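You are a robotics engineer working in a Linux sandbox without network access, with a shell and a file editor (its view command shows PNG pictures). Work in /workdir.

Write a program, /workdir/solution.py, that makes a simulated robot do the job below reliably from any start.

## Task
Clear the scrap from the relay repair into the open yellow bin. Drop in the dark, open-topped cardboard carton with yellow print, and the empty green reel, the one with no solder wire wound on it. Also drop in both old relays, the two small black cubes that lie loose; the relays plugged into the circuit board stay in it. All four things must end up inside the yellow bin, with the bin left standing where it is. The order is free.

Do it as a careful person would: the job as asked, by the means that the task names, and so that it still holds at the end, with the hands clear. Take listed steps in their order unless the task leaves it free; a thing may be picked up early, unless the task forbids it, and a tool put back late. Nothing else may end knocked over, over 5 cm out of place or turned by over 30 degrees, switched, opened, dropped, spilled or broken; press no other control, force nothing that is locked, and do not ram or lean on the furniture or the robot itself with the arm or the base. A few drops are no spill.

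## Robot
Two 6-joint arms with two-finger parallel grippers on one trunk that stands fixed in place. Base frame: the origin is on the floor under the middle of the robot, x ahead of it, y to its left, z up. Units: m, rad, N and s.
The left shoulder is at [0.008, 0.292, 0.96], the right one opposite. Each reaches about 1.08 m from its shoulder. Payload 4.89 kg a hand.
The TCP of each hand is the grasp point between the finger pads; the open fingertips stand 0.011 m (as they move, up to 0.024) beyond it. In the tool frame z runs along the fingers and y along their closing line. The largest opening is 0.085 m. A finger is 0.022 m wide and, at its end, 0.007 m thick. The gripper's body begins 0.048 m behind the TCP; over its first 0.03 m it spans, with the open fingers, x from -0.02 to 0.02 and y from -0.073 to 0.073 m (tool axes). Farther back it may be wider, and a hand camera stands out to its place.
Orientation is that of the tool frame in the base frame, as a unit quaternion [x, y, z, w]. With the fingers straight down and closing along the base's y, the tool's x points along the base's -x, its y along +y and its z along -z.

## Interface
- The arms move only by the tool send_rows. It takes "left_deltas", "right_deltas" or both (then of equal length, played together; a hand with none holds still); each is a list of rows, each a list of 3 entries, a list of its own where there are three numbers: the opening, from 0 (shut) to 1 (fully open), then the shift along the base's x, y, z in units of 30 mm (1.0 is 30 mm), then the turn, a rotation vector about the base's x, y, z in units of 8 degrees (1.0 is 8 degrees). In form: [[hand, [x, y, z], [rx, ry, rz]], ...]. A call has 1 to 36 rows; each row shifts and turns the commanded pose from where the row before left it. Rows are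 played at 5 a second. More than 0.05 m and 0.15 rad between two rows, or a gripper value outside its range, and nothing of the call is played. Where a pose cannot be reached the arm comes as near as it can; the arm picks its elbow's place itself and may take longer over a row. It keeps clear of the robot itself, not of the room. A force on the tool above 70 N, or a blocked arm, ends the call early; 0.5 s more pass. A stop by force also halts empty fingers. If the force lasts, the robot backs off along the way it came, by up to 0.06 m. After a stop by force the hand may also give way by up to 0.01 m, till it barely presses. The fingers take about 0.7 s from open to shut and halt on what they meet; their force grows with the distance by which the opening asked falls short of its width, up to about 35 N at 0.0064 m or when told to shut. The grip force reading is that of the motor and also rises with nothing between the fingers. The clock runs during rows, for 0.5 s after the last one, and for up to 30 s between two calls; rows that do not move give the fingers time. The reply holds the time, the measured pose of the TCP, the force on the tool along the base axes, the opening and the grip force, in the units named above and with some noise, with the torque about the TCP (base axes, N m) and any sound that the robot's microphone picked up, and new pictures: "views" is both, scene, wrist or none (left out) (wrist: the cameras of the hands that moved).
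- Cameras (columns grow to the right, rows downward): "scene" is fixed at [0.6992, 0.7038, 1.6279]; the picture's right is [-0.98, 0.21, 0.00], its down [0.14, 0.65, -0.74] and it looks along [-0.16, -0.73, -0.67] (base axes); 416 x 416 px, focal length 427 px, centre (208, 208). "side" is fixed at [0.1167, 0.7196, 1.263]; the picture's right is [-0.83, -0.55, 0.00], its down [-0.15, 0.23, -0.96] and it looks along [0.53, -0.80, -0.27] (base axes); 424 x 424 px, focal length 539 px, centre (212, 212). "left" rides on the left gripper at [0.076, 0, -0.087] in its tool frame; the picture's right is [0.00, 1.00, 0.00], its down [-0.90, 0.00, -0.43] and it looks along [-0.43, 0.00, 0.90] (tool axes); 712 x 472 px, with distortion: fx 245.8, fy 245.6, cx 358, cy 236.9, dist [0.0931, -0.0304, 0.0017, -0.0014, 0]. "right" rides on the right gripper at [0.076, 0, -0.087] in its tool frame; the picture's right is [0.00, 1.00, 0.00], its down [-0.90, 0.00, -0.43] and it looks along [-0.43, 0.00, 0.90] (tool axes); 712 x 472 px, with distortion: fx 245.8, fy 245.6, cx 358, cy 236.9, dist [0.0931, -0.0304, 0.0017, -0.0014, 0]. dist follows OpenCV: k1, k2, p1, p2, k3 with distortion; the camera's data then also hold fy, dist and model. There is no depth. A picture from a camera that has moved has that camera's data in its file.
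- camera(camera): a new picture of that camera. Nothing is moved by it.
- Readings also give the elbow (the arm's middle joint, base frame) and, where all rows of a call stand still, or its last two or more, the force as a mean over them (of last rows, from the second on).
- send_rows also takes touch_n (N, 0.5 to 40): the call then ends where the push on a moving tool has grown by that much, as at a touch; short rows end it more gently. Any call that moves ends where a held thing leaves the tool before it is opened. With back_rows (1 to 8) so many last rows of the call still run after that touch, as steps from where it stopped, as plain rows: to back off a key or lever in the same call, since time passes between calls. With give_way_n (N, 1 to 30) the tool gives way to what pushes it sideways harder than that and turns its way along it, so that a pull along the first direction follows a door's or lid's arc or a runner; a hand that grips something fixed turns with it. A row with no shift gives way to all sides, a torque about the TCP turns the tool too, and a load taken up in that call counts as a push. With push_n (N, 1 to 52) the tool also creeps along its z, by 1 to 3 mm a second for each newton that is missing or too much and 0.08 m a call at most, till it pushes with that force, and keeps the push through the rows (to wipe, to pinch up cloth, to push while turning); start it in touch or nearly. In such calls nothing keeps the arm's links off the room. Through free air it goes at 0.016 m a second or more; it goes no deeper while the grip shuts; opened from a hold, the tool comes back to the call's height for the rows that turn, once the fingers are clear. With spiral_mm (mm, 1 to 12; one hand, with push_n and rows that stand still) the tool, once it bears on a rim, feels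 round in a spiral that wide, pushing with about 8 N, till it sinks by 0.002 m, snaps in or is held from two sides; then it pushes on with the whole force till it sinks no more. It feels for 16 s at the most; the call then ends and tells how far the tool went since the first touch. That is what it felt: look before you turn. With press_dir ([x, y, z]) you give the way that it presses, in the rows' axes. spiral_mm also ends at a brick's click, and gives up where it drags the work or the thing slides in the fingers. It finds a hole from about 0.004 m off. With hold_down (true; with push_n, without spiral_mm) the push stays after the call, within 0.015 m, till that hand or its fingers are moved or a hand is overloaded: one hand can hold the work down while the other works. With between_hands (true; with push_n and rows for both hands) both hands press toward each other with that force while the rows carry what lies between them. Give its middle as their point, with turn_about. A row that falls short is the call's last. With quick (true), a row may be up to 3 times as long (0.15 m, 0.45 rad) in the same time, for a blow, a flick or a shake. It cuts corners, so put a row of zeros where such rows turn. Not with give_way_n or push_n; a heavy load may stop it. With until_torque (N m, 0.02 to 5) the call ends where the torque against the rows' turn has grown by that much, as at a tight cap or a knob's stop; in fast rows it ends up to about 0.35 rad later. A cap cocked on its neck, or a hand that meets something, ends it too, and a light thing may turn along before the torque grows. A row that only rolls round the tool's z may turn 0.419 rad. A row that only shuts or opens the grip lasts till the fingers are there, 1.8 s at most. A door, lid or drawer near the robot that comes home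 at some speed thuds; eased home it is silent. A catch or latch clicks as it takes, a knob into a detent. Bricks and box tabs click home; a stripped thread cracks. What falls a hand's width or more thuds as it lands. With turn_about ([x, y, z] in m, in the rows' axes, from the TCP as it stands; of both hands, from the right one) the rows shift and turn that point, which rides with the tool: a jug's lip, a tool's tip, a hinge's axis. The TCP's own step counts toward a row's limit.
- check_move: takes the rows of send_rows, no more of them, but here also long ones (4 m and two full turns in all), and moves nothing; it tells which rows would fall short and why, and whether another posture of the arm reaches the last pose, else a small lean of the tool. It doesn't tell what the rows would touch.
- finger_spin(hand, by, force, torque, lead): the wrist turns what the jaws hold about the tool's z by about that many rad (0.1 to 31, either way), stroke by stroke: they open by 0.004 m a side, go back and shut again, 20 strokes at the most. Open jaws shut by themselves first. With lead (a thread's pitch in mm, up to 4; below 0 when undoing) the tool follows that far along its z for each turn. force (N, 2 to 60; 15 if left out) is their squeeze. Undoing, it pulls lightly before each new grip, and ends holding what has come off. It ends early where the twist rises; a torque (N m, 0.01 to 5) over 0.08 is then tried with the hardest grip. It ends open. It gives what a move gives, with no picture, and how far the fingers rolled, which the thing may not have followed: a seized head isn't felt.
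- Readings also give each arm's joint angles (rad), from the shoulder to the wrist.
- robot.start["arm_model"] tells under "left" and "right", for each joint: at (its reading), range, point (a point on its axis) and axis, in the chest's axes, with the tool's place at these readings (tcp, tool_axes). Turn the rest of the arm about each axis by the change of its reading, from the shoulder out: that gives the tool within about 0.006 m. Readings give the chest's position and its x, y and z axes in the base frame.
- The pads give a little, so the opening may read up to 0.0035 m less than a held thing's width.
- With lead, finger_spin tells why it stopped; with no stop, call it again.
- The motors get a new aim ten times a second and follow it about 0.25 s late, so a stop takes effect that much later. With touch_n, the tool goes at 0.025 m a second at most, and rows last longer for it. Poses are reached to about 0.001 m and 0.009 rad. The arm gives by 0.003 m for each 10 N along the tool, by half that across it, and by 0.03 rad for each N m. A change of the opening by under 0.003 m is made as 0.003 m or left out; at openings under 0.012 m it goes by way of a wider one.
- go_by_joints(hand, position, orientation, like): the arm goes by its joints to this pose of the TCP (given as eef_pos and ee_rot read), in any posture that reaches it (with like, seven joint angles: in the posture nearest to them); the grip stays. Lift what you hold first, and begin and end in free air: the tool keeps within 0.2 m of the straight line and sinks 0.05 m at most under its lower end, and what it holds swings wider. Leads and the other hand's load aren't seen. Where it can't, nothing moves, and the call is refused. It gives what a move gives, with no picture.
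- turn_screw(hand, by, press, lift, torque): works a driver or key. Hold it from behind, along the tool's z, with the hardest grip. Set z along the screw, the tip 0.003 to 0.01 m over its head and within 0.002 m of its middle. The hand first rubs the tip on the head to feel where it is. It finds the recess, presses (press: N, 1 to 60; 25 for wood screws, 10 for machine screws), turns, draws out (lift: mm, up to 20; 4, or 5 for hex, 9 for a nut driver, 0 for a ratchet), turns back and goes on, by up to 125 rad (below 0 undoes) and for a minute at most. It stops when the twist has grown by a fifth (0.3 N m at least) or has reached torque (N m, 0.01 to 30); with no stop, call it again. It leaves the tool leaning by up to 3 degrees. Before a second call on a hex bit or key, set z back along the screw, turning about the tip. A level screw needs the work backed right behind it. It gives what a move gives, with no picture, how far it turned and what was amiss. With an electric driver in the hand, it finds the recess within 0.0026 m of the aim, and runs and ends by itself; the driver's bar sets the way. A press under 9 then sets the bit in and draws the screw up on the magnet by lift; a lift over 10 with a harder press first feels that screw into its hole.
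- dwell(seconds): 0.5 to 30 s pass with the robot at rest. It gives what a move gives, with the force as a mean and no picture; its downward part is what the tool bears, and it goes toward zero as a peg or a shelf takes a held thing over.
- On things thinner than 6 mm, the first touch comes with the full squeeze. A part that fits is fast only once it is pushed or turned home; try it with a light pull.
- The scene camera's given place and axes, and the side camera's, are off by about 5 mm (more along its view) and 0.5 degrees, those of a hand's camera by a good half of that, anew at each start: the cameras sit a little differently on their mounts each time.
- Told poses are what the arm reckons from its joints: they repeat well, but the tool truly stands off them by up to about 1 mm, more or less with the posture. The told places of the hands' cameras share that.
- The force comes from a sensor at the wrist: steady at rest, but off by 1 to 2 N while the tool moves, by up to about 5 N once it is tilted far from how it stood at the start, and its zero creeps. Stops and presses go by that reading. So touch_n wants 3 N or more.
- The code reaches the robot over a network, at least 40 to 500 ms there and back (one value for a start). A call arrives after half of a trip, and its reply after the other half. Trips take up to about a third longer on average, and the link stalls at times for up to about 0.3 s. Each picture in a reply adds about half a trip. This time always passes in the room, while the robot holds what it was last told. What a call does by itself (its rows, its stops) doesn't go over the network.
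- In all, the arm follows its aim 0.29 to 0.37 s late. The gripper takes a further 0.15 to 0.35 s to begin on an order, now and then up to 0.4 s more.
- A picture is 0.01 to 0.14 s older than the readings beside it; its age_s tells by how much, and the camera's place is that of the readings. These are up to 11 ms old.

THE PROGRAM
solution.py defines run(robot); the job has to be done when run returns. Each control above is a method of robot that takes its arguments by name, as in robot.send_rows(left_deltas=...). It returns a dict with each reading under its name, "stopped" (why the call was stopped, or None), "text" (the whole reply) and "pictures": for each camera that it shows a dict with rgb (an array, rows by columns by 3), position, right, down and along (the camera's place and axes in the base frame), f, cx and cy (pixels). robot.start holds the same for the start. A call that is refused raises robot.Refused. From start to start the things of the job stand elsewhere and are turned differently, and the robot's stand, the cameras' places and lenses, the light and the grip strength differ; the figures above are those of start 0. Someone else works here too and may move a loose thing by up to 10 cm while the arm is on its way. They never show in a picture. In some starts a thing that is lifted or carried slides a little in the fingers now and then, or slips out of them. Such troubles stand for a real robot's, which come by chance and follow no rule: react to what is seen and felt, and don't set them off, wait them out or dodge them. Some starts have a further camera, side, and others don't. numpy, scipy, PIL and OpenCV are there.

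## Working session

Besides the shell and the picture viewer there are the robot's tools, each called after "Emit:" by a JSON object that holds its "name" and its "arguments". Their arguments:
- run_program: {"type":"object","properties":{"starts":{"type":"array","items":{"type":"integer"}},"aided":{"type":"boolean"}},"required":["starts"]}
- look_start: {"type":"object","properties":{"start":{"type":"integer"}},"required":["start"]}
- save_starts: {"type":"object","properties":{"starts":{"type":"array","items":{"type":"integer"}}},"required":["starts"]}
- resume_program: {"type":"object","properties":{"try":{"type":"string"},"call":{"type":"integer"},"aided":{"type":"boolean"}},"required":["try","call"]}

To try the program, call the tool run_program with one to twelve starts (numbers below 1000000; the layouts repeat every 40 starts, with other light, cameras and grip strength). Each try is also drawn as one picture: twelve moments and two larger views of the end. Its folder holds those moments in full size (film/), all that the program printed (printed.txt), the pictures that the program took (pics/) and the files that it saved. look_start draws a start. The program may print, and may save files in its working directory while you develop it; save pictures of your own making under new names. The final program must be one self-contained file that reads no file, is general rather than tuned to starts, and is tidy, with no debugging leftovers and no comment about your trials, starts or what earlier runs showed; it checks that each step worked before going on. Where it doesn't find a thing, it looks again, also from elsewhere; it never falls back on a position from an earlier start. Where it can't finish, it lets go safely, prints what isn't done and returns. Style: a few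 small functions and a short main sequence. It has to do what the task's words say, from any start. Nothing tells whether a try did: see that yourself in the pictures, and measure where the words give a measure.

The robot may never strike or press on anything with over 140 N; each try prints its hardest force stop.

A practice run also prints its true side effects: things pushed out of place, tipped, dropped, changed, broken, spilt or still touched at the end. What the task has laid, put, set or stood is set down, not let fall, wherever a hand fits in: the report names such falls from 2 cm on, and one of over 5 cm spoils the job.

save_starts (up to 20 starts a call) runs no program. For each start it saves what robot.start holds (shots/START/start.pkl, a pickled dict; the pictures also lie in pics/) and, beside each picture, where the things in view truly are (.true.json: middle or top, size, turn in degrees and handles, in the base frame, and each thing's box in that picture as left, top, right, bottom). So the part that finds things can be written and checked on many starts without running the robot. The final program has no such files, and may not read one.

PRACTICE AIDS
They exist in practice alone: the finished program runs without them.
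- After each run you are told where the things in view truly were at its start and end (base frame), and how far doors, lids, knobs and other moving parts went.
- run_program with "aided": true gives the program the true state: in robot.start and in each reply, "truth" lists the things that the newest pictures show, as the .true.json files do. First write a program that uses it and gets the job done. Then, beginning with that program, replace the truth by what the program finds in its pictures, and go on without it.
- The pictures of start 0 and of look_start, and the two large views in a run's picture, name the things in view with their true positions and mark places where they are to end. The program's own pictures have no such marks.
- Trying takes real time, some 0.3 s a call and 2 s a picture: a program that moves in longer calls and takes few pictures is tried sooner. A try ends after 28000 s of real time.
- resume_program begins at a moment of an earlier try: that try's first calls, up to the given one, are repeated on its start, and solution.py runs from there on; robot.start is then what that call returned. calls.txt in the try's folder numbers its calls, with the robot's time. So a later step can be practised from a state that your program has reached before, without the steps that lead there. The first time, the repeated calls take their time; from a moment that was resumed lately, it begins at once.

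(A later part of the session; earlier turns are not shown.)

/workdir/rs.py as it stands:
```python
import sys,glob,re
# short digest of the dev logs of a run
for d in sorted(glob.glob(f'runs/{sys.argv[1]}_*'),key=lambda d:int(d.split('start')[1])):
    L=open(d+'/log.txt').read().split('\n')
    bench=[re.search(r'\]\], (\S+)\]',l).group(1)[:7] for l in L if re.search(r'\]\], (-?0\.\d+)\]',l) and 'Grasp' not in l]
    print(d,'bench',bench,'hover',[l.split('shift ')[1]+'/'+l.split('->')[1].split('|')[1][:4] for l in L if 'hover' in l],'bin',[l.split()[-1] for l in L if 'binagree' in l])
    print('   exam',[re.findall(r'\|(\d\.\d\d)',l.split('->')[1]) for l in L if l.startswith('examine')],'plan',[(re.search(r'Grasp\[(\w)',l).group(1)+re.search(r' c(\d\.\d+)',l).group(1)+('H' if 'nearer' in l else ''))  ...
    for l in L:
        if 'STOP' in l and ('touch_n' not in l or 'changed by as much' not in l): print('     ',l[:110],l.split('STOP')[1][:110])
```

Emit:
{"name": "run_program", "arguments": {"starts": [0,8,25,9,38,6]}}

```text
start 0: the program ran to its end; ended at 439 s after 172 calls; force stops 0; side effects: none; picture: runs/009_start0/film.png
truly, at the start (base frame, m): box of wood screws middle [0.701, -0.47, 0.876], turned 173.0 degrees; scrap parts bin middle [0.625, 0.296, 0.9], turned 122.0 degrees; empty reel middle [0.742, -0.186, 0.862], turned -34.0 degrees; old relay middle [0.844, -0.004, 0.861], turned 15.0 degrees; old relay middle [0.866, -0.002, 0.861], turned -135.0 degrees
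truly, at the end (base frame, m): box of wood screws middle [0.621, 0.292, 0.891], turned -149.0 degrees; scrap parts bin middle [0.626, 0.296, 0.9], turned 122.0 degrees; empty reel middle [0.682, 0.336, 0.865], turned -74.0 degrees; old relay middle [0.711, 0.301, 0.862], turned -91.0 degrees; old relay middle [0.659, 0.357, 0.862], turned 179.0 degrees
truly, parts that move: test key slides from 0 (shut) to 2 (open) mm: -0 at the start, -0 to -0 on the way, -0 at the end; meter dial turns from 0 (shut) to 120 (open) degrees: 0 at the start, 0 to 0 on the way, 0 at the end; black tweezers leg turns from 0 (shut) to 2 (open) degrees: -0 at the start, -0 to -0 on the way, -0 at the end; cover flap turns from 0 (shut) to 110 (open) degrees: -0 at the start, -0 to -0 on the way, -0 at the end; key ring turns from -70 (shut) to 70 (open) degrees: -0 at the start, -0 to -0 on the way, -0 at the end; heat dial turns from 0 (shut) to 270 (open) degrees: 108 at the start, 108 to 108 on the way, 108 at the end; top drawer slides from 0 (shut) to 455 (open) mm: 0 at the start, 0 to 0 on the way, 0 at the end
Setback: the right arm did not arrive: stopped in row 36 (right hand): the held thing left the tool; the commanded pose is now the measured one
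All four things are in the bin.

start 8: the program ran to its end; ended at 369 s after 154 calls; force stops 0; side effects: none; picture: runs/009_start8/film.png
truly, at the start (base frame, m): box of wood screws middle [0.712, -0.212, 0.876], turned 36.0 degrees; scrap parts bin middle [0.673, 0.135, 0.9], turned 176.0 degrees; empty reel middle [0.744, -0.014, 0.862], turned -136.0 degrees; old relay middle [0.894, -0.054, 0.861], turned 15.0 degrees; old relay middle [0.916, -0.052, 0.861], turned -135.0 degrees
truly, at the end (base frame, m): box of wood screws middle [0.68, 0.158, 0.895], turned 83.0 degrees; scrap parts bin middle [0.673, 0.161, 0.9], turned 174.0 degrees; empty reel middle [0.675, 0.205, 0.865], turned -121.0 degrees; old relay middle [0.703, 0.231, 0.862], turned 18.0 degrees; old relay middle [0.65, 0.223, 0.862], turned -160.0 degrees
truly, parts that move: test key slides from 0 (shut) to 2 (open) mm: -0 at the start, -0 to -0 on the way, -0 at the end; cover flap turns from 0 (shut) to 110 (open) degrees: -0 at the start, -0 to -0 on the way, -0 at the end; black tweezers leg turns from 0 (shut) to 2 (open) degrees: -0 at the start, -0 to -0 on the way, -0 at the end; key ring turns from -70 (shut) to 70 (open) degrees: -0 at the start, -0 to -0 on the way, -0 at the end
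Setback: the carton did not get down to its place
All four things are in the bin.

start 25: the program ran to its end; ended at 464 s after 178 calls; force stops 0; side effects: scrap bin was pushed out of place; picture: runs/009_start25/film.png
truly, at the start (base frame, m): box of wood screws middle [0.619, -0.37, 0.876], turned -17.0 degrees; scrap parts bin middle [0.683, 0.364, 0.9], turned -106.0 degrees; empty reel middle [0.72, -0.055, 0.862], turned 114.0 degrees; old relay middle [0.894, -0.004, 0.861], turned 15.0 degrees; old relay middle [0.916, -0.002, 0.861], turned -135.0 degrees
truly, at the end (base frame, m): box of wood screws middle [0.696, 0.438, 0.891], turned -29.0 degrees; scrap parts bin middle [0.7, 0.446, 0.9], turned -117.0 degrees; empty reel middle [0.631, 0.464, 0.865], turned -41.0 degrees; old relay middle [0.655, 0.489, 0.862], turned -128.0 degrees; old relay middle [0.679, 0.479, 0.862], turned 44.0 degrees
truly, parts that move: test key slides from 0 (shut) to 2 (open) mm: -0 at the start, -0 to -0 on the way, -0 at the end; cover flap turns from 0 (shut) to 110 (open) degrees: -0 at the start, -0 to -0 on the way, -0 at the end; black tweezers leg turns from 0 (shut) to 2 (open) degrees: -0 at the start, -0 to -0 on the way, -0 at the end; key ring turns from -70 (shut) to 70 (open) degrees: -0 at the start, -0 to -0 on the way, -0 at the end; preheater dial turns from 0 (shut) to 240 (open) degrees: 0 at the start, 0 to 0 on the way, 0 at the end; preheater power key slides from 0 (shut) to 2 (open) mm: -0 at the start, -0 to -0 on the way, -0 at the end
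Setback: the left arm did not arrive: stopped in row 31 (left hand): the held thing left the tool; the commanded pose is now the measured one
All four things are in the bin.

start 9: the program ran to its end; ended at 331 s after 148 calls; force stops 0; side effects: none; picture: runs/009_start9/film.png
truly, at the start (base frame, m): box of wood screws middle [0.572, -0.234, 0.876], turned -118.0 degrees; scrap parts bin middle [0.587, 0.444, 0.9], turned 86.0 degrees; empty reel middle [0.494, -0.009, 0.862], turned -123.0 degrees; old relay middle [0.794, 0.047, 0.861], turned 15.0 degrees; old relay middle [0.816, 0.049, 0.861], turned -135.0 degrees
truly, at the end (base frame, m): box of wood screws middle [0.582, 0.447, 0.894], turned 176.0 degrees; scrap parts bin middle [0.587, 0.444, 0.9], turned 86.0 degrees; empty reel middle [0.633, 0.441, 0.865], turned -170.0 degrees; old relay middle [0.642, 0.413, 0.862], turned 126.0 degrees; old relay middle [0.648, 0.473, 0.862], turned -130.0 degrees
truly, parts that move: test key slides from 0 (shut) to 2 (open) mm: -0 at the start, -0 to -0 on the way, -0 at the end; meter dial turns from 0 (shut) to 120 (open) degrees: 0 at the start, 0 to 0 on the way, 0 at the end; volt dial turns from 0 (shut) to 270 (open) degrees: 0 at the start, 0 to 0 on the way, 0 at the end; black tweezers leg turns from 0 (shut) to 2 (open) degrees: -0 at the start, -0 to -0 on the way, -0 at the end; spray button slides from 0 (shut) to 3 (open) mm: -0 at the start, -0 to -0 on the way, -0 at the end; cover flap turns from 0 (shut) to 110 (open) degrees: -0 at the start, -0 to -0 on the way, -0 at the end; station power key slides from 0 (shut) to 2 (open) mm: -0 at the start, -0 to -0 on the way, -0 at the end; heat dial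 turns from 0 (shut) to 270 (open) degrees: 108 at the start, 108 to 108 on the way, 108 at the end
All four things are in the bin.

start 38: the program ran to its end; ended at 346 s after 164 calls; force stops 0; side effects: none; picture: runs/009_start38/film.png
truly, at the start (base frame, m): box of wood screws middle [0.635, -0.503, 0.876], turned -158.0 degrees; scrap parts bin middle [0.57, 0.145, 0.9], turned 74.0 degrees; empty reel middle [0.652, -0.142, 0.862], turned 48.0 degrees; old relay middle [0.794, -0.053, 0.861], turned 15.0 degrees; old relay middle [0.816, -0.051, 0.861], turned -135.0 degrees; red test clip middle [0.762, -0.278, 0.858], turned -90.0 degrees; red meter lead middle [0.783, -0.465, 0.853]; test key middle [0.834, -0.402, 0.878], slid to -0.0 (shut 0.0, open 0.002)
truly, at the end (base frame, m): box of wood screws middle [0.566, 0.147, 0.893], turned 163.0 degrees; scrap parts bin middle [0.57, 0.145, 0.9], turned 75.0 degrees; empty reel middle [0.624, 0.126, 0.865], turned 99.0 degrees; old relay middle [0.637, 0.092, 0.862], turned 148.0 degrees; old relay middle [0.632, 0.162, 0.862], turned 178.0 degrees
truly, parts that move: test key slides from 0 (shut) to 2 (open) mm: -0 at the start, -0 to -0 on the way, -0 at the end; meter dial turns from 0 (shut) to 120 (open) degrees: 0 at the start, 0 to 0 on the way, 0 at the end; volt dial turns from 0 (shut) to 270 (open) degrees: 0 at the start, 0 to 0 on the way, 0 at the end; key ring turns from -70 (shut) to 70 (open) degrees: -0 at the start, -0 to -0 on the way, -0 at the end; black tweezers leg turns from 0 (shut) to 2 (open) degrees: -0 at the start, -0 to -0 on the way, -0 at the end; cover flap turns from 0 (shut) to 110 (open) degrees: -0 at the start, -0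 to -0 on the way, -0 at the end; preheater power key slides from 0 (shut) to 2 (open) mm: -0 at the start, -0 to -0 on the way, -0 at the end; station power key slides from 0 (shut) to 2 (open) mm: -0 at the start, -0 to -0 on the way, -0 at the end
Setback: the reel no longer lies where it was seen
All four things are in the bin.

start 6: the program ran to its end; ended at 347 s after 166 calls; force stops 0; side effects: none; picture: runs/009_start6/film.png
truly, at the start (base frame, m): box of wood screws middle [0.76, -0.008, 0.876], turned -174.0 degrees; scrap parts bin middle [0.641, 0.404, 0.9], turned -73.0 degrees; empty reel middle [0.692, 0.154, 0.862], turned -111.0 degrees; old relay middle [0.894, 0.047, 0.861], turned 15.0 degrees; old relay middle [0.916, 0.049, 0.861], turned -135.0 degrees
truly, at the end (base frame, m): box of wood screws middle [0.645, 0.408, 0.892], turned -163.0 degrees; scrap parts bin middle [0.641, 0.404, 0.9], turned -73.0 degrees; empty reel middle [0.585, 0.394, 0.865], turned 180.0 degrees; old relay middle [0.572, 0.418, 0.862], turned 128.0 degrees; old relay middle [0.574, 0.356, 0.862], turned -117.0 degrees
truly, parts that move: test key slides from 0 (shut) to 2 (open) mm: -0 at the start, -0 to -0 on the way, -0 at the end; cover flap turns from 0 (shut) to 110 (open) degrees: -0 at the start, -0 to -0 on the way, -0 at the end; black tweezers leg turns from 0 (shut) to 2 (open) degrees: -0 at the start, -0 to -0 on the way, -0 at the end; key ring turns from -70 (shut) to 70 (open) degrees: -0 at the start, -0 to -0 on the way, -0 at the end; preheater power key slides from 0 (shut) to 2 (open) mm: -0 at the start, -0 to -0 on the way, -0 at the end
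Setback: the reel no longer lies where it was seen
All four things are in the bin.
```

```bash
cd /workdir; python rs.py 009 | cut -c1-260; echo; grep -v "^candidates \[r\|^candidates \[c" runs/009_start25/log.txt | tail -n +28 | grep -v "send .* 3 {}" | cut -c1-210 | tail -48
```

```text
runs/009_start0 bench ['-0.0089'] hover ['1.0/0.89', '3.8/0.89', '2.4/0.89', '3.2/0.90', '3.2/0.88'] bin ['0.92', '0.97', '0.89', '0.97', '0.88', '0.98', '0.81', '0.97']
   exam [['0.89', '0.89'], ['0.88'], ['0.90'], ['0.86'], ['0.88']] plan ['l0.065', 'r0.010', 'l0.005', 'r0.009', 'l0.003']
        send right 36 {} [ 0.685  0.141  0.137 -1.015  0.253  0.181] w 0.0 F [0.2, 0.1, -0.7] STOP stopped in row 36  stopped in row 36 (right hand): the held thing left the tool; the commanded pose is now the measured one
runs/009_start6 bench ['-0.0107'] hover ['0.0/0.91', '1.2/0.81', '0.0/0.00', '0.0/0.93', '3.2/0.90'] bin ['0.95', '0.98', '0.92', '0.98', '0.92', '0.97', '0.82', '0.97']
   exam [['0.91', '0.91'], ['0.90'], ['0.93'], ['0.94'], ['0.87']] plan ['l0.111', 'l0.046', 'l0.001', 'l0.000', 'l0.004']
runs/009_start8 bench ['-0.0095'] hover ['1.2/0.85', '0.7/0.91', '2.9/0.92', '3.2/0.91'] bin ['0.89', '0.97', '0.98', '0.97', '0.81', '0.97', '0.63', '0.93']
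   exam [['0.90', '0.90'], ['0.89'], ['0.91'], ['0.91']] plan ['r0.056', 'r0.011', 'l0.000', 'r0.005']
runs/009_start9 bench ['-0.0127'] hover ['1.7/0.88', '1.0/0.88', '0.0/0.93', '0.0/0.92'] bin ['0.97', '0.98', '0.95', '0.98', '0.95', '0.98', '0.9', '0.98']
   exam [['0.90', '0.90'], ['0.88'], ['0.95'], ['0.92']] plan ['l0.066', 'l0.048', 'l0.000', 'l0.000']
runs/009_start25 bench ['-0.0122'] hover ['3.4/0.89', '0.7/0.80', '0.0/0.92', '2.3/0.89', '5.8/0.84'] bin ['0.94', '0.97', '0.91', '0.97', '0.97', '0.97', '0.97', '0.68', '0.93']
   exam [['0.86', '0.86'], ['0.86'], ['0.92'], ['0.91'], ['0.89']] plan ['l0.093', 'r0.027', 'l0.000', 'l0.002', 'l0.031']
        send left 36 {} [ 0.666  0.232  0.136 -1.793 -0.23   0.07 ] w 0.0172 F [0.3, -0.2, 0.7] STOP stopped in row   stopped in row 31 (left hand): the held thing left the tool; the commanded pose is now the measured one
runs/009_start38 bench ['-0.0110'] hover ['1.4/0.87', '0.7/0.84', '0.0/0.00', '0.0/0.92', '3.2/0.92'] bin ['0.93', '0.98', '0.91', '0.98', '0.81', '0.98', '0.86', '0.98']
   exam [['0.90', '0.90'], ['0.89'], ['0.93'], ['0.93'], ['0.90']] plan ['l0.045', 'r0.005', 'r0.000', 'r0.000', 'r0.003']

examine [reel, [ 0.72  -0.056  0.248], [right, left], ] -> [reel/upright(0.7203,-0.0549,-23|0.92)] 0.9s
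best_plan [[reel/upright(0.7203,-0.0549,-23|0.92)], [right, left], , 0.0] -> [Grasp[left reel/upright(0.7203,-0.0549,-23|0.92) [ 0.72  -0.055  0.027 -0.4    0.     0.   ] c0.000], into_bin] 2.8s
  look v24 left [ 0.721 -0.055  0.081 -0.403  0.002 -0.   ] t 258.4
  hover [reel/upright(0.7203,-0.0549,-23|0.92)] -> [reel/upright(0.7203,-0.0549,-39|0.92)] shift 0.0
  send left 11 {'touch_n': 5} [ 0.721 -0.055  0.027 -0.403  0.002 -0.   ] w 0.06 F [0.3, 0.1, 0.3]  
  send left 36 {} [ 0.666  0.232  0.136 -1.793 -0.23   0.07 ] w 0.0172 F [0.3, -0.2, 0.7] STOP stopped in row 31 (left hand): the held thing left the tool; the commanded pose is now the measured one
PRINT Setback: the left arm did not arrive: stopped in row 31 (left hand): the held thing left the tool; the commanded pose is now the measured one
  send left 25 {'touch_n': 5} [ 0.665  0.233  0.05  -1.795 -0.234  0.072] w 0.0 F [0.2, -0.3, 2.6] STOP stopped in row 20 (left hand): the force on the tool changed by as much as was asked; the commanded pose n
  look v25 left [ 0.733  0.365  0.18   0.62   0.001 -0.002] t 291.8
  look v26 left [ 0.733  0.364  0.18  -0.387  0.002  0.002] t 296.8
  binagree 0.97
bin_in_place [[v25, v26], ] -> True 0.0s
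  look v27 left [ 0.662  0.233  0.132  0.415 -0.002 -0.002] t 304.5
  look v28 left [ 0.663  0.233  0.131 -0.588  0.001  0.004] t 309.6
examine [reel, [0.662 0.233 0.   ], [right, left], ] -> [reel/upright(0.6743,0.2201,46|0.91)] 1.0s
best_plan [[reel/upright(0.6743,0.2201,46|0.91)], [right, left], , 0.0] -> [Grasp[left reel/upright(0.6743,0.2201,46|0.91) [ 0.674  0.22   0.027 -0.771  0.     0.   ] c0.002], into_bin] 2.9s
  look v29 left [ 0.675  0.22   0.081 -0.771 -0.001 -0.002] t 319.9
  hover [reel/upright(0.6743,0.2201,46|0.91)] -> [reel/upright(0.6759,0.2217,34|0.89)] shift 2.3
  send left 11 {'touch_n': 5} [ 0.675  0.22   0.027 -0.771 -0.001 -0.002] w 0.0604 F [0.2, -0.4, 0.1]  
  look v30 left [ 0.642  0.36   0.146 -1.855 -0.238  0.07 ] t 335.0
  binagree 0.97
bin_in_place [[v30], ] -> True 0.0s
carry [Grasp[left reel/upright(0.6743,0.2201,46|0.91) [ 0.674  0.22   0.027 -0.771  0.     0.   ] c0.002], into_bin, ] -> [ 0.641  0.36   0.037 -1.855 -0.24   0.07 ] 1.0s
  send left 22 {'touch_n': 5} [ 0.642  0.36   0.038 -1.855 -0.238  0.07 ] w 0.0396 F [0.6, 0.0, 0.3]  
  look v31 left [ 0.734  0.364  0.181  0.618  0.004 -0.005] t 356.2
  look v32 left [ 0.734  0.364  0.179 -0.382  0.003 -0.005] t 361.0
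  binagree 0.97
bin_in_place [[v31, v32], ] -> True 0.0s
  look v33 right [ 0.619 -0.372  0.165  0.344  0.002 -0.002] t 373.9
  look v34 right [ 0.619 -0.372  0.165 -0.652 -0.001 -0.004] t 378.8
examine [carton, [ 0.618 -0.372  2.852], [right, left], ] -> [carton/upright(0.6188,-0.3754,-17|0.89)] 1.1s
best_plan [[carton/upright(0.6188,-0.3754,-17|0.89)], [right, left], , 0.0] -> [Grasp[left carton/upright(0.6188,-0.3754,-17|0.89) [ 0.573 -0.352  0.051 -1.869 -0.229 -0.43 ] c0.031], into_bin] 2.6s
  look v35 left [ 0.573 -0.352  0.107 -1.869 -0.23  -0.429] t 396.6
  hover [carton/upright(0.6188,-0.3754,-17|0.89)] -> [carton/upright(0.6220,-0.3706,-17|0.84)] shift 5.8
  send left 12 {'touch_n': 5} [ 0.573 -0.352  0.052 -1.869 -0.23  -0.429] w 0.0405 F [0.9, 1.0, -0.6]  
  look v36 left [ 0.652  0.38   0.166 -1.852 -0.218 -0.44 ] t 416.7
  binagree 0.68
bin_in_place [[v36], ] -> False 0.0s
  look v37 left [0.735 0.364 0.251 0.118 0.    0.   ] t 424.2
candidates [bin, [v37], ] -> [bin/upright(0.7017,0.4480,153|0.91)] 0.2s
carry [Grasp[left carton/upright(0.6188,-0.3754,-17|0.89) [ 0.573 -0.352  0.051 -1.869 -0.229 -0.43 ] c0.031], into_bin, ] -> [ 0.675  0.471  0.069 -2.04  -0.299 -0.385] 1.8s
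  send left 25 {'touch_n': 5} [ 0.675  0.47   0.095 -2.035 -0.298 -0.383] w 0.002 F [0.8, 1.0, -3.2] STOP stopped in row 22 (left hand): the force on the tool changed by as much as was asked; the commanded pose
  send left 1 {} [ 0.675  0.47   0.198 -2.037 -0.3   -0.384] w 0.0219 F [1.2, 1.1, -1.0]  
  look v38 left [0.751 0.449 0.18  0.732 0.006 0.002] t 453.6
  look v39 left [ 0.752  0.448  0.18  -0.263  0.001  0.004] t 458.4
  binagree 0.93
bin_in_place [[v38, v39], ] -> True 0.0s
PRINT All four things are in the bin.
```

```bash
cd /workdir && tail -16 runs/009_start8/log.txt | cut -c1-230
```

```text
  binagree 0.63
bin_in_place [[v31], ] -> False 0.0s
  look v32 right [0.723 0.136 0.25  0.572 0.163 0.1  ] t 332.1
candidates [bin, [v32], ] -> [bin/upright(0.6742,0.1627,83|0.95)] 0.3s
carry [Grasp[right carton/upright(0.7156,-0.2117,35|0.91) [ 0.755 -0.184  0.052 -0.952  0.179  0.128] c0.005], into_bin, ] -> [ 0.678  0.194  0.064 -0.119  0.026  0.218] 1.9s
  send right 24 {'touch_n': 5} [ 0.678  0.195  0.095 -0.121  0.025  0.217] w 0.0023 F [-1.7, 0.1, -2.0] STOP stopped in row 20 (right hand): the force on the tool changed by as much as was asked; the commanded pose now lies on the
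PRINT Setback: the carton did not get down to its place
  send right 17 {'touch_n': 5} [ 0.678  0.194  0.095 -0.121  0.025  0.219] w 0.0023 F [-1.6, 0.1, -1.6] STOP stopped in row 3 (right hand): the force on the tool changed by as much as was asked; the commanded pose now lies on the 
  send right 3 {} [ 0.678  0.194  0.097 -0.121  0.025  0.217] w 0.0168 F [-1.3, 0.1, -0.5]  
  send right 3 {} [0.724 0.163 0.181 1.066 0.129 0.081] w 0.0846 F [-1.8, 0.6, -0.7]  
  look v33 right [0.724 0.163 0.181 1.066 0.129 0.081] t 357.1
  look v34 right [0.724 0.162 0.179 0.07  0.127 0.081] t 361.6
  binagree 0.93
bin_in_place [[v33, v34], ] -> True 0.0s
candidates [carton, [v33, v34], ] -> [carton/upside down(0.6846,0.1591,82|0.88), carton/upside down(1.0062,0.4263,176|0.82), carton/on its end(0.8660,0.5396,176|0.68), carton/upright(0.9061,0.1073,84|0.84)] 0.7s
PRINT All four things are in the bin.
```

```bash
cd /workdir; wc -l s[0-9]_*.py; cat s0_head.py s1_shapes.py s2_vision.py s3_calib.py
```

```text
   88 s0_head.py
  103 s1_shapes.py
   72 s2_vision.py
   40 s3_calib.py
   83 s4_find.py
   83 s5_room.py
  111 s6_arm.py
  134 s7_plan.py
  214 s8_job.py
  928 total
"""Clears the scrap of a relay repair (two relays, an empty reel, a carton) into the yellow bin.

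Heights count from the bench top, which is measured at the outset. A pose is the array
(x, y, z, yaw, lean x, lean y) of the TCP; the lean is the way the fingers point off the vertical.
"""
import itertools
from dataclasses import dataclass, replace

import cv2
import numpy as np
from scipy.ndimage import binary_fill_holes, maximum_filter1d
from scipy.optimize import least_squares
from scipy.spatial.transform import Rotation

DOWN = Rotation.from_quat([0, 1, 0, 0])
FULL_OPENING = 0.085
TRAVEL_HEIGHT = 0.18
HOVER = 0.055
MAT_TOP = 0.003
BIN_FLOOR = 0.006
BIN_INSIDE = np.array([0.087, 0.053])


class Setback(Exception):
    """A step did not work out."""


# ---------------------------------------------------------------- geometry

def wrap(angle):
    return (angle + np.pi) % (2 * np.pi) - np.pi


def direction(angle):
    return np.stack([np.cos(angle), np.sin(angle)], -1)


def distance(a, b):
    return np.linalg.norm(a[..., :2] - b[..., :2], axis=-1)


def grid(*axes):
    return np.array(list(itertools.product(*axes)), float)


def spin(angle):
    return Rotation.from_rotvec(np.multiply.outer(angle, [0, 0, 1.0]))


def tip_over(lean):
    return Rotation.from_rotvec(lean @ np.array([[0, -1.0, 0], [1.0, 0, 0]]))


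def attitude(pose):
    return tip_over(pose[..., 4:]) * spin(pose[..., 3]) * DOWN


def raised(pose, by):
    return pose + np.multiply.outer(by, [0, 0, 1.0, 0, 0, 0])


def carried(poses, points):
    """Tool-frame points in the bench frame, for one pose or for many."""
    return points @ np.swapaxes(attitude(poses).as_matrix(), -1, -2) + poses[..., None, :3]


def disc(radius):
    return cv2.getStructuringElement(cv2.MORPH_ELLIPSE, (2 * int(radius) + 1,) * 2)


def grown(mask, radius):
    return cv2.dilate(mask.astype(np.uint8), disc(radius)) > 0


def opened(mask, radius):
    return grown(~grown(~mask, radius), radius)


def closed(mask, radius):
    return ~opened(~mask, radius)


def paint(canvas, points, value=1):
    """Fills the convex hull of the points."""
    hull = cv2.convexHull(np.rint(np.clip(points, -4000, 4000) * 16).astype(np.int32))
    cv2.fillConvexPoly(canvas, hull, float(value), shift=4)
    return canvas


# ---------------------------------------------------------------- shapes of the things and of the hand

def slice_at(z, half_x, half_y):
    return grid([-half_x, half_x], [-half_y, half_y], [z])


def cylinder(radius, bottom, top):
    return np.array([[*radius * direction(a), z] for a in np.arange(16) * np.pi / 8 for z in (bottom, top)])


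def tipped(parts, axis, angle):
    """The same parts, turned over and resting on the ground with their middle above the origin."""
    parts = [Rotation.from_euler(axis, angle).apply(part) for part in parts]
    low, high = np.vstack(parts).min(0), np.vstack(parts).max(0)
    return [part - [*(low + high)[:2] / 2, low[2]] for part in parts]


@dataclass(frozen=True, eq=False)
class Kind:
    name: str
    colour: str
    count: int
    size: float  # roughly, across
    span: float  # how far around its middle it is examined
    rests: dict  # for each way it may lie, its convex parts


BIN_PARTS = [grid([-0.093, 0.091], [-0.058, 0.058], [0, BIN_FLOOR]),
             grid([0.087, 0.091], [-0.058, 0.058], [0, 0.052]),  # the low wall is at +x
             grid([-0.093, -0.083], [-0.058, 0.058], [0, 0.1]),
             grid([-0.093, 0.091], [0.053, 0.058], [0, 0.1]),
             grid([-0.093, 0.091], [-0.058, -0.053], [0, 0.1])]
CARTON_PARTS = [np.vstack([slice_at(0, 0.052, 0.032), slice_at(0.014, 0.0555, 0.0355), slice_at(0.052, 0.046, 0.0275)])]
REEL_PARTS = [cylinder(0.0205, 0, 0.0025), cylinder(0.0205, 0.0215, 0.024), cylinder(0.011, 0, 0.024)]
RELAY_PARTS = [grid([-0.008, 0.008], [-0.0064, 0.0064], [0, 0.0156])]

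BIN = Kind("bin", "yellow", 1, 0.15, 0.13, {"upright": BIN_PARTS})
CARTON = Kind("carton", "dark", 1, 0.08, 0.08, {
    "upright": CARTON_PARTS, "upside down": tipped(CARTON_PARTS, "x", np.pi),
    "on its side": tipped(CARTON_PARTS, "x", 1.78), "on its end": tipped(CARTON_PARTS, "y", 1.82)})
REEL = Kind("reel", "green", 1, 0.04, 0.038, {"upright": REEL_PARTS, "on its rim": tipped(REEL_PARTS, "x", np.pi / 2)})
RELAY = Kind("relay", "black", 2, 0.017, 0.032, {"upright": RELAY_PARTS, "flat": tipped(RELAY_PARTS, "x", np.pi / 2)})
SCRAP = (RELAY, REEL, CARTON)


@dataclass(eq=False)
class Thing:
    kind: Kind
    rest: str
    place: np.ndarray  # x, y, yaw
    ground: float = 0.0
    match: float = 0.0

    def placed(self, points):
        c, s = np.cos(self.place[2]), np.sin(self.place[2])
        return points @ np.array([[c, s, 0], [-s, c, 0], [0, 0, 1]]) + [*self.place[:2], self.ground]

    def local(self, points):
        c, s = np.cos(self.place[2]), np.sin(self.place[2])
        return (points[..., :2] - self.place[:2]) @ np.array([[c, -s], [s, c]])

    @property
    def parts(self):
        return [self.placed(part) for part in self.kind.rests[self.rest]]

    @property
    def middle(self):
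        return np.r_[self.place[:2], (self.ground + np.vstack(self.parts)[:, 2].max()) / 2]


def fingertip(opening):
    """How far the fingertips stand beyond the TCP."""
    return np.sqrt(0.0575**2 - (opening / 2 - 0.0057) ** 2) - 0.033


def sheet(corner, a, b, step=0.005):
    u, v = (np.linspace(0, 1, int(np.linalg.norm(edge) / step) + 2) for edge in (a, b))
    return corner + grid(u, v) @ np.array([a, b])


def hand_points(opening):
    """Points on the underside of the fingers, palm, wrist and camera, in the tool frame."""
    y, z = opening / 2, fingertip(opening)
    outline = [(0.011, y, z), (0.011, y + 0.007, z), (0.011, y + 0.008, z - 0.02), (0.014, y + 0.017, z - 0.034),
               (0.016, y + 0.032, z - 0.047), (0.016, 0.064 + y / 6, -0.06 - y / 2)]
    finger = np.vstack([sheet((-x, y0, z0), (2 * x, 0, 0), (0, y1 - y0, z1 - z0))
                        for (_, y0, z0), (x, y1, z1) in zip(outline, outline[1:])])
    palm = sheet((-0.02, -0.035, -0.048), (0.04, 0, 0), (0, 0.07, 0), 0.008)
    wrist = sheet((-0.04, -0.04, -0.085), (0.08, 0, 0), (0, 0.08, 0), 0.01)
    camera = sheet((0.053, -0.025, -0.098), (0.046, 0, 0.022), (0, 0.05, 0), 0.009)
    return np.vstack([finger, finger * [1, -1, 1], palm, wrist, camera])


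def hand_blocks(opening):
    """Convex blocks that cover what the hand's own camera sees of it, in the tool frame."""
    y, z = opening / 2, fingertip(opening)
    pad = np.vstack([grid([-0.011, 0.011], [y, y + 0.008], [z]), grid([-0.014, 0.014], [y, y + 0.02], [z - 0.03])])
    links = np.vstack([grid([-0.02, 0.02], [y, y + 0.018], [z - 0.03]), grid([-0.02, 0.02], [y + 0.034], [z - 0.047]),
                       grid([-0.02, 0.02], [0.005, 0.076], [-0.085])])
    palm = grid([-0.03, 0.03], [-0.04, 0.04], [-0.055, -0.09])
    return [pad, links, palm, pad * [1, -1, 1], links * [1, -1, 1]]


# ---------------------------------------------------------------- seeing

def colour_masks(rgb, visible):
    """Sorts the pixels by their colour relative to the bare bench around them."""
    image = cv2.GaussianBlur(rgb.astype(np.float32), (0, 0), 0.6) + 2
    lowest = image.min(2)
    white = np.median(image[visible & (lowest >= np.percentile(lowest[visible], 80))], axis=0)
    image /= white
    value, tint = image.max(2), np.ptp(image, axis=2) / image.max(2)
    pale = (visible & (tint < 0.12) & (value > 0.68)).astype(np.float32)
    light = [cv2.blur(cv2.blur(layer, (61, 61)), (61, 61)) for layer in (value * pale, pale)]
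    image /= ((light[0] + 0.02) / (light[1] + 0.02))[..., None]
    red, green, blue = image.transpose(2, 0, 1)
    value = image.max(2)
    masks = {"bench": (tint < 0.16) & (value > 0.62),
             "mat": (blue - red > 0.3) & (blue > 1.15 * green),
             "yellow": (green > 1.55 * blue) & (green - blue > 0.13) & (red > green) & (red < 1.45 * green),
             "green": (green > 1.2 * red) & (green > 1.2 * blue) & (green - red > 0.04)}
    masks["dark"] = ~np.any(list(masks.values()), axis=0) & (red < 1.8 * green + 0.1)
    masks["black"] = masks["dark"] & (value < 0.53) & (red - blue < 0.18)
    return {name: mask & visible for name, mask in masks.items()}


class View:
    """One undistorted picture of a hand's camera."""

    def __init__(self, picture, mount, bench, blocks):
        self.lens = np.array([[picture["f"], 0, picture["cx"]], [0, picture.get("fy", picture["f"]), picture["cy"]], [0, 0, 1]])
        distortion = np.array(picture.get("dist", np.zeros(5)), float)
        self.rgb = cv2.undistort(picture["rgb"], self.lens, distortion)
        self.origin, self.axes = np.array(picture["position"]), np.array([picture["right"], picture["down"], picture["along"]])
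        self.correct(mount, bench)
        framed = cv2.undistort(np.full(self.rgb.shape[:2], 255, np.uint8), self.lens, distortion) == 255
        self.visible = framed & ~grown(self.silhouette(blocks), 5)
        self.masks = colour_masks(self.rgb, self.visible)

    def correct(self, mount, bench):
        self.origin = self.origin + mount[:3] @ self.axes - [0, 0, bench]
        self.axes = Rotation.from_rotvec(mount[3:]).as_matrix().T @ self.axes

    def project(self, points):
        seen = (points - self.origin) @ (self.lens @ self.axes).T
        return seen[..., :2] / np.maximum(seen[..., 2:], 0.005)

    def ray(self, pixels):
        return (np.asarray(pixels) - self.lens[:2, 2]) / np.diag(self.lens)[:2] @ self.axes[:2] + self.axes[2]

    def on_plane(self, pixel, height):
        ray = self.ray(pixel)
        return self.origin + ray * (height - self.origin[2]) / min(ray[2], -1e-3)

    def scale(self, point):
        """Pixels per metre at this point."""
        return self.lens[0, 0] / max((point - self.origin) @ self.axes[2], 0.05)

    def ignore_floor(self, edge):
        """Blanks the dark floor that shows in front of the bench."""
        rays = self.ray(np.indices(self.visible.shape).transpose(1, 2, 0)[..., ::-1])
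        floor = self.masks["dark"] & (rays[..., 0] * self.origin[2] < rays[..., 2] * (self.origin[0] - edge))
        self.visible &= ~floor
        self.masks = {name: mask & ~floor for name, mask in self.masks.items()}

    def sees(self, point):
        column, row = self.project(point).astype(int)
        return 0 <= row < self.visible.shape[0] and 0 <= column < self.visible.shape[1] and self.visible[row, column]

    def silhouette(self, parts):
        canvas = np.zeros(self.rgb.shape[:2], np.uint8)
        for part in parts:
            paint(canvas, self.project(part))
        return canvas > 0


def matched_rays(views):
    """For features that two views share: the views' numbers, the rays in the cameras' own axes, and if they lie on bare bench."""
    sift, features = cv2.SIFT_create(contrastThreshold=0.015), []
    for view in views:
        spots, codes = sift.detectAndCompute(cv2.cvtColor(view.rgb, cv2.COLOR_RGB2GRAY), (~grown(~view.visible, 4)).astype(np.uint8))
        pixels = np.array([spot.pt for spot in spots]) - 0.25
        bare = cv2.blur(view.masks["bench"].astype(np.float32), (25, 25))[tuple(pixels.astype(int).T[::-1])] > 0.85
        features.append((view.ray(pixels) @ view.axes.T, bare, codes))
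    found = [((i, j), (a[0][best.queryIdx], b[0][best.trainIdx]), a[1][best.queryIdx])
             for (i, a), (j, b) in itertools.combinations(enumerate(features), 2)
             for best, second in cv2.BFMatcher().knnMatch(a[2], b[2], k=2) if best.distance < 0.75 * second.distance]
    return map(np.array, zip(*found))


def calibrate(views, cameras):
    """From overlapping views: how each hand's camera sits off its told place, and the height of the bench."""
    pairs, rays, bare = matched_rays(views)
    axes, origins = np.array([view.axes for view in views]), np.array([view.origin for view in views])
    spread = np.array([0.003] * 3 + [0.005] * 3)

    def meet(errors):
        mounts = (errors.reshape(2, 6) * spread)[cameras]
        starts = (origins + np.einsum("vi,vij->vj", mounts[:, :3], axes))[pairs]
        ways = np.einsum("pki,pkij->pkj", rays, (Rotation.from_rotvec(-mounts[:, 3:]).as_matrix() @ axes)[pairs])
        ways /= np.linalg.norm(ways, axis=2, keepdims=True)
        normal, base = np.cross(ways[:, 0], ways[:, 1]), starts[:, 1] - starts[:, 0]
        sine = np.linalg.norm(normal, axis=1) + 1e-9
        depth = (np.cross(base, ways[:, 1]) * normal).sum(1) / sine**2
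        miss = (base * normal).sum(1) / sine / np.maximum(depth, 0.1) * views[0].lens[0, 0]
        return miss, (depth > 0.1) & (depth < 1.2) & (sine > 0.15), starts[:, 0, 2] + ways[:, 0, 2] * depth

    miss, usable, _ = meet(np.zeros(12))
    usable &= np.abs(miss) < 12
    errors = least_squares(lambda e: np.r_[meet(e)[0][usable], e / 2], np.zeros(12), loss="soft_l1", f_scale=0.5).x
    miss, usable, heights = meet(errors)
    heights = heights[usable & bare & (np.abs(miss) < 1)]
    level = heights[(np.abs(heights - heights[:, None]) < 0.004).sum(1).argmax()]
    return errors.reshape(2, 6) * spread, float(np.median(heights[np.abs(heights - level) < 0.005]))
```

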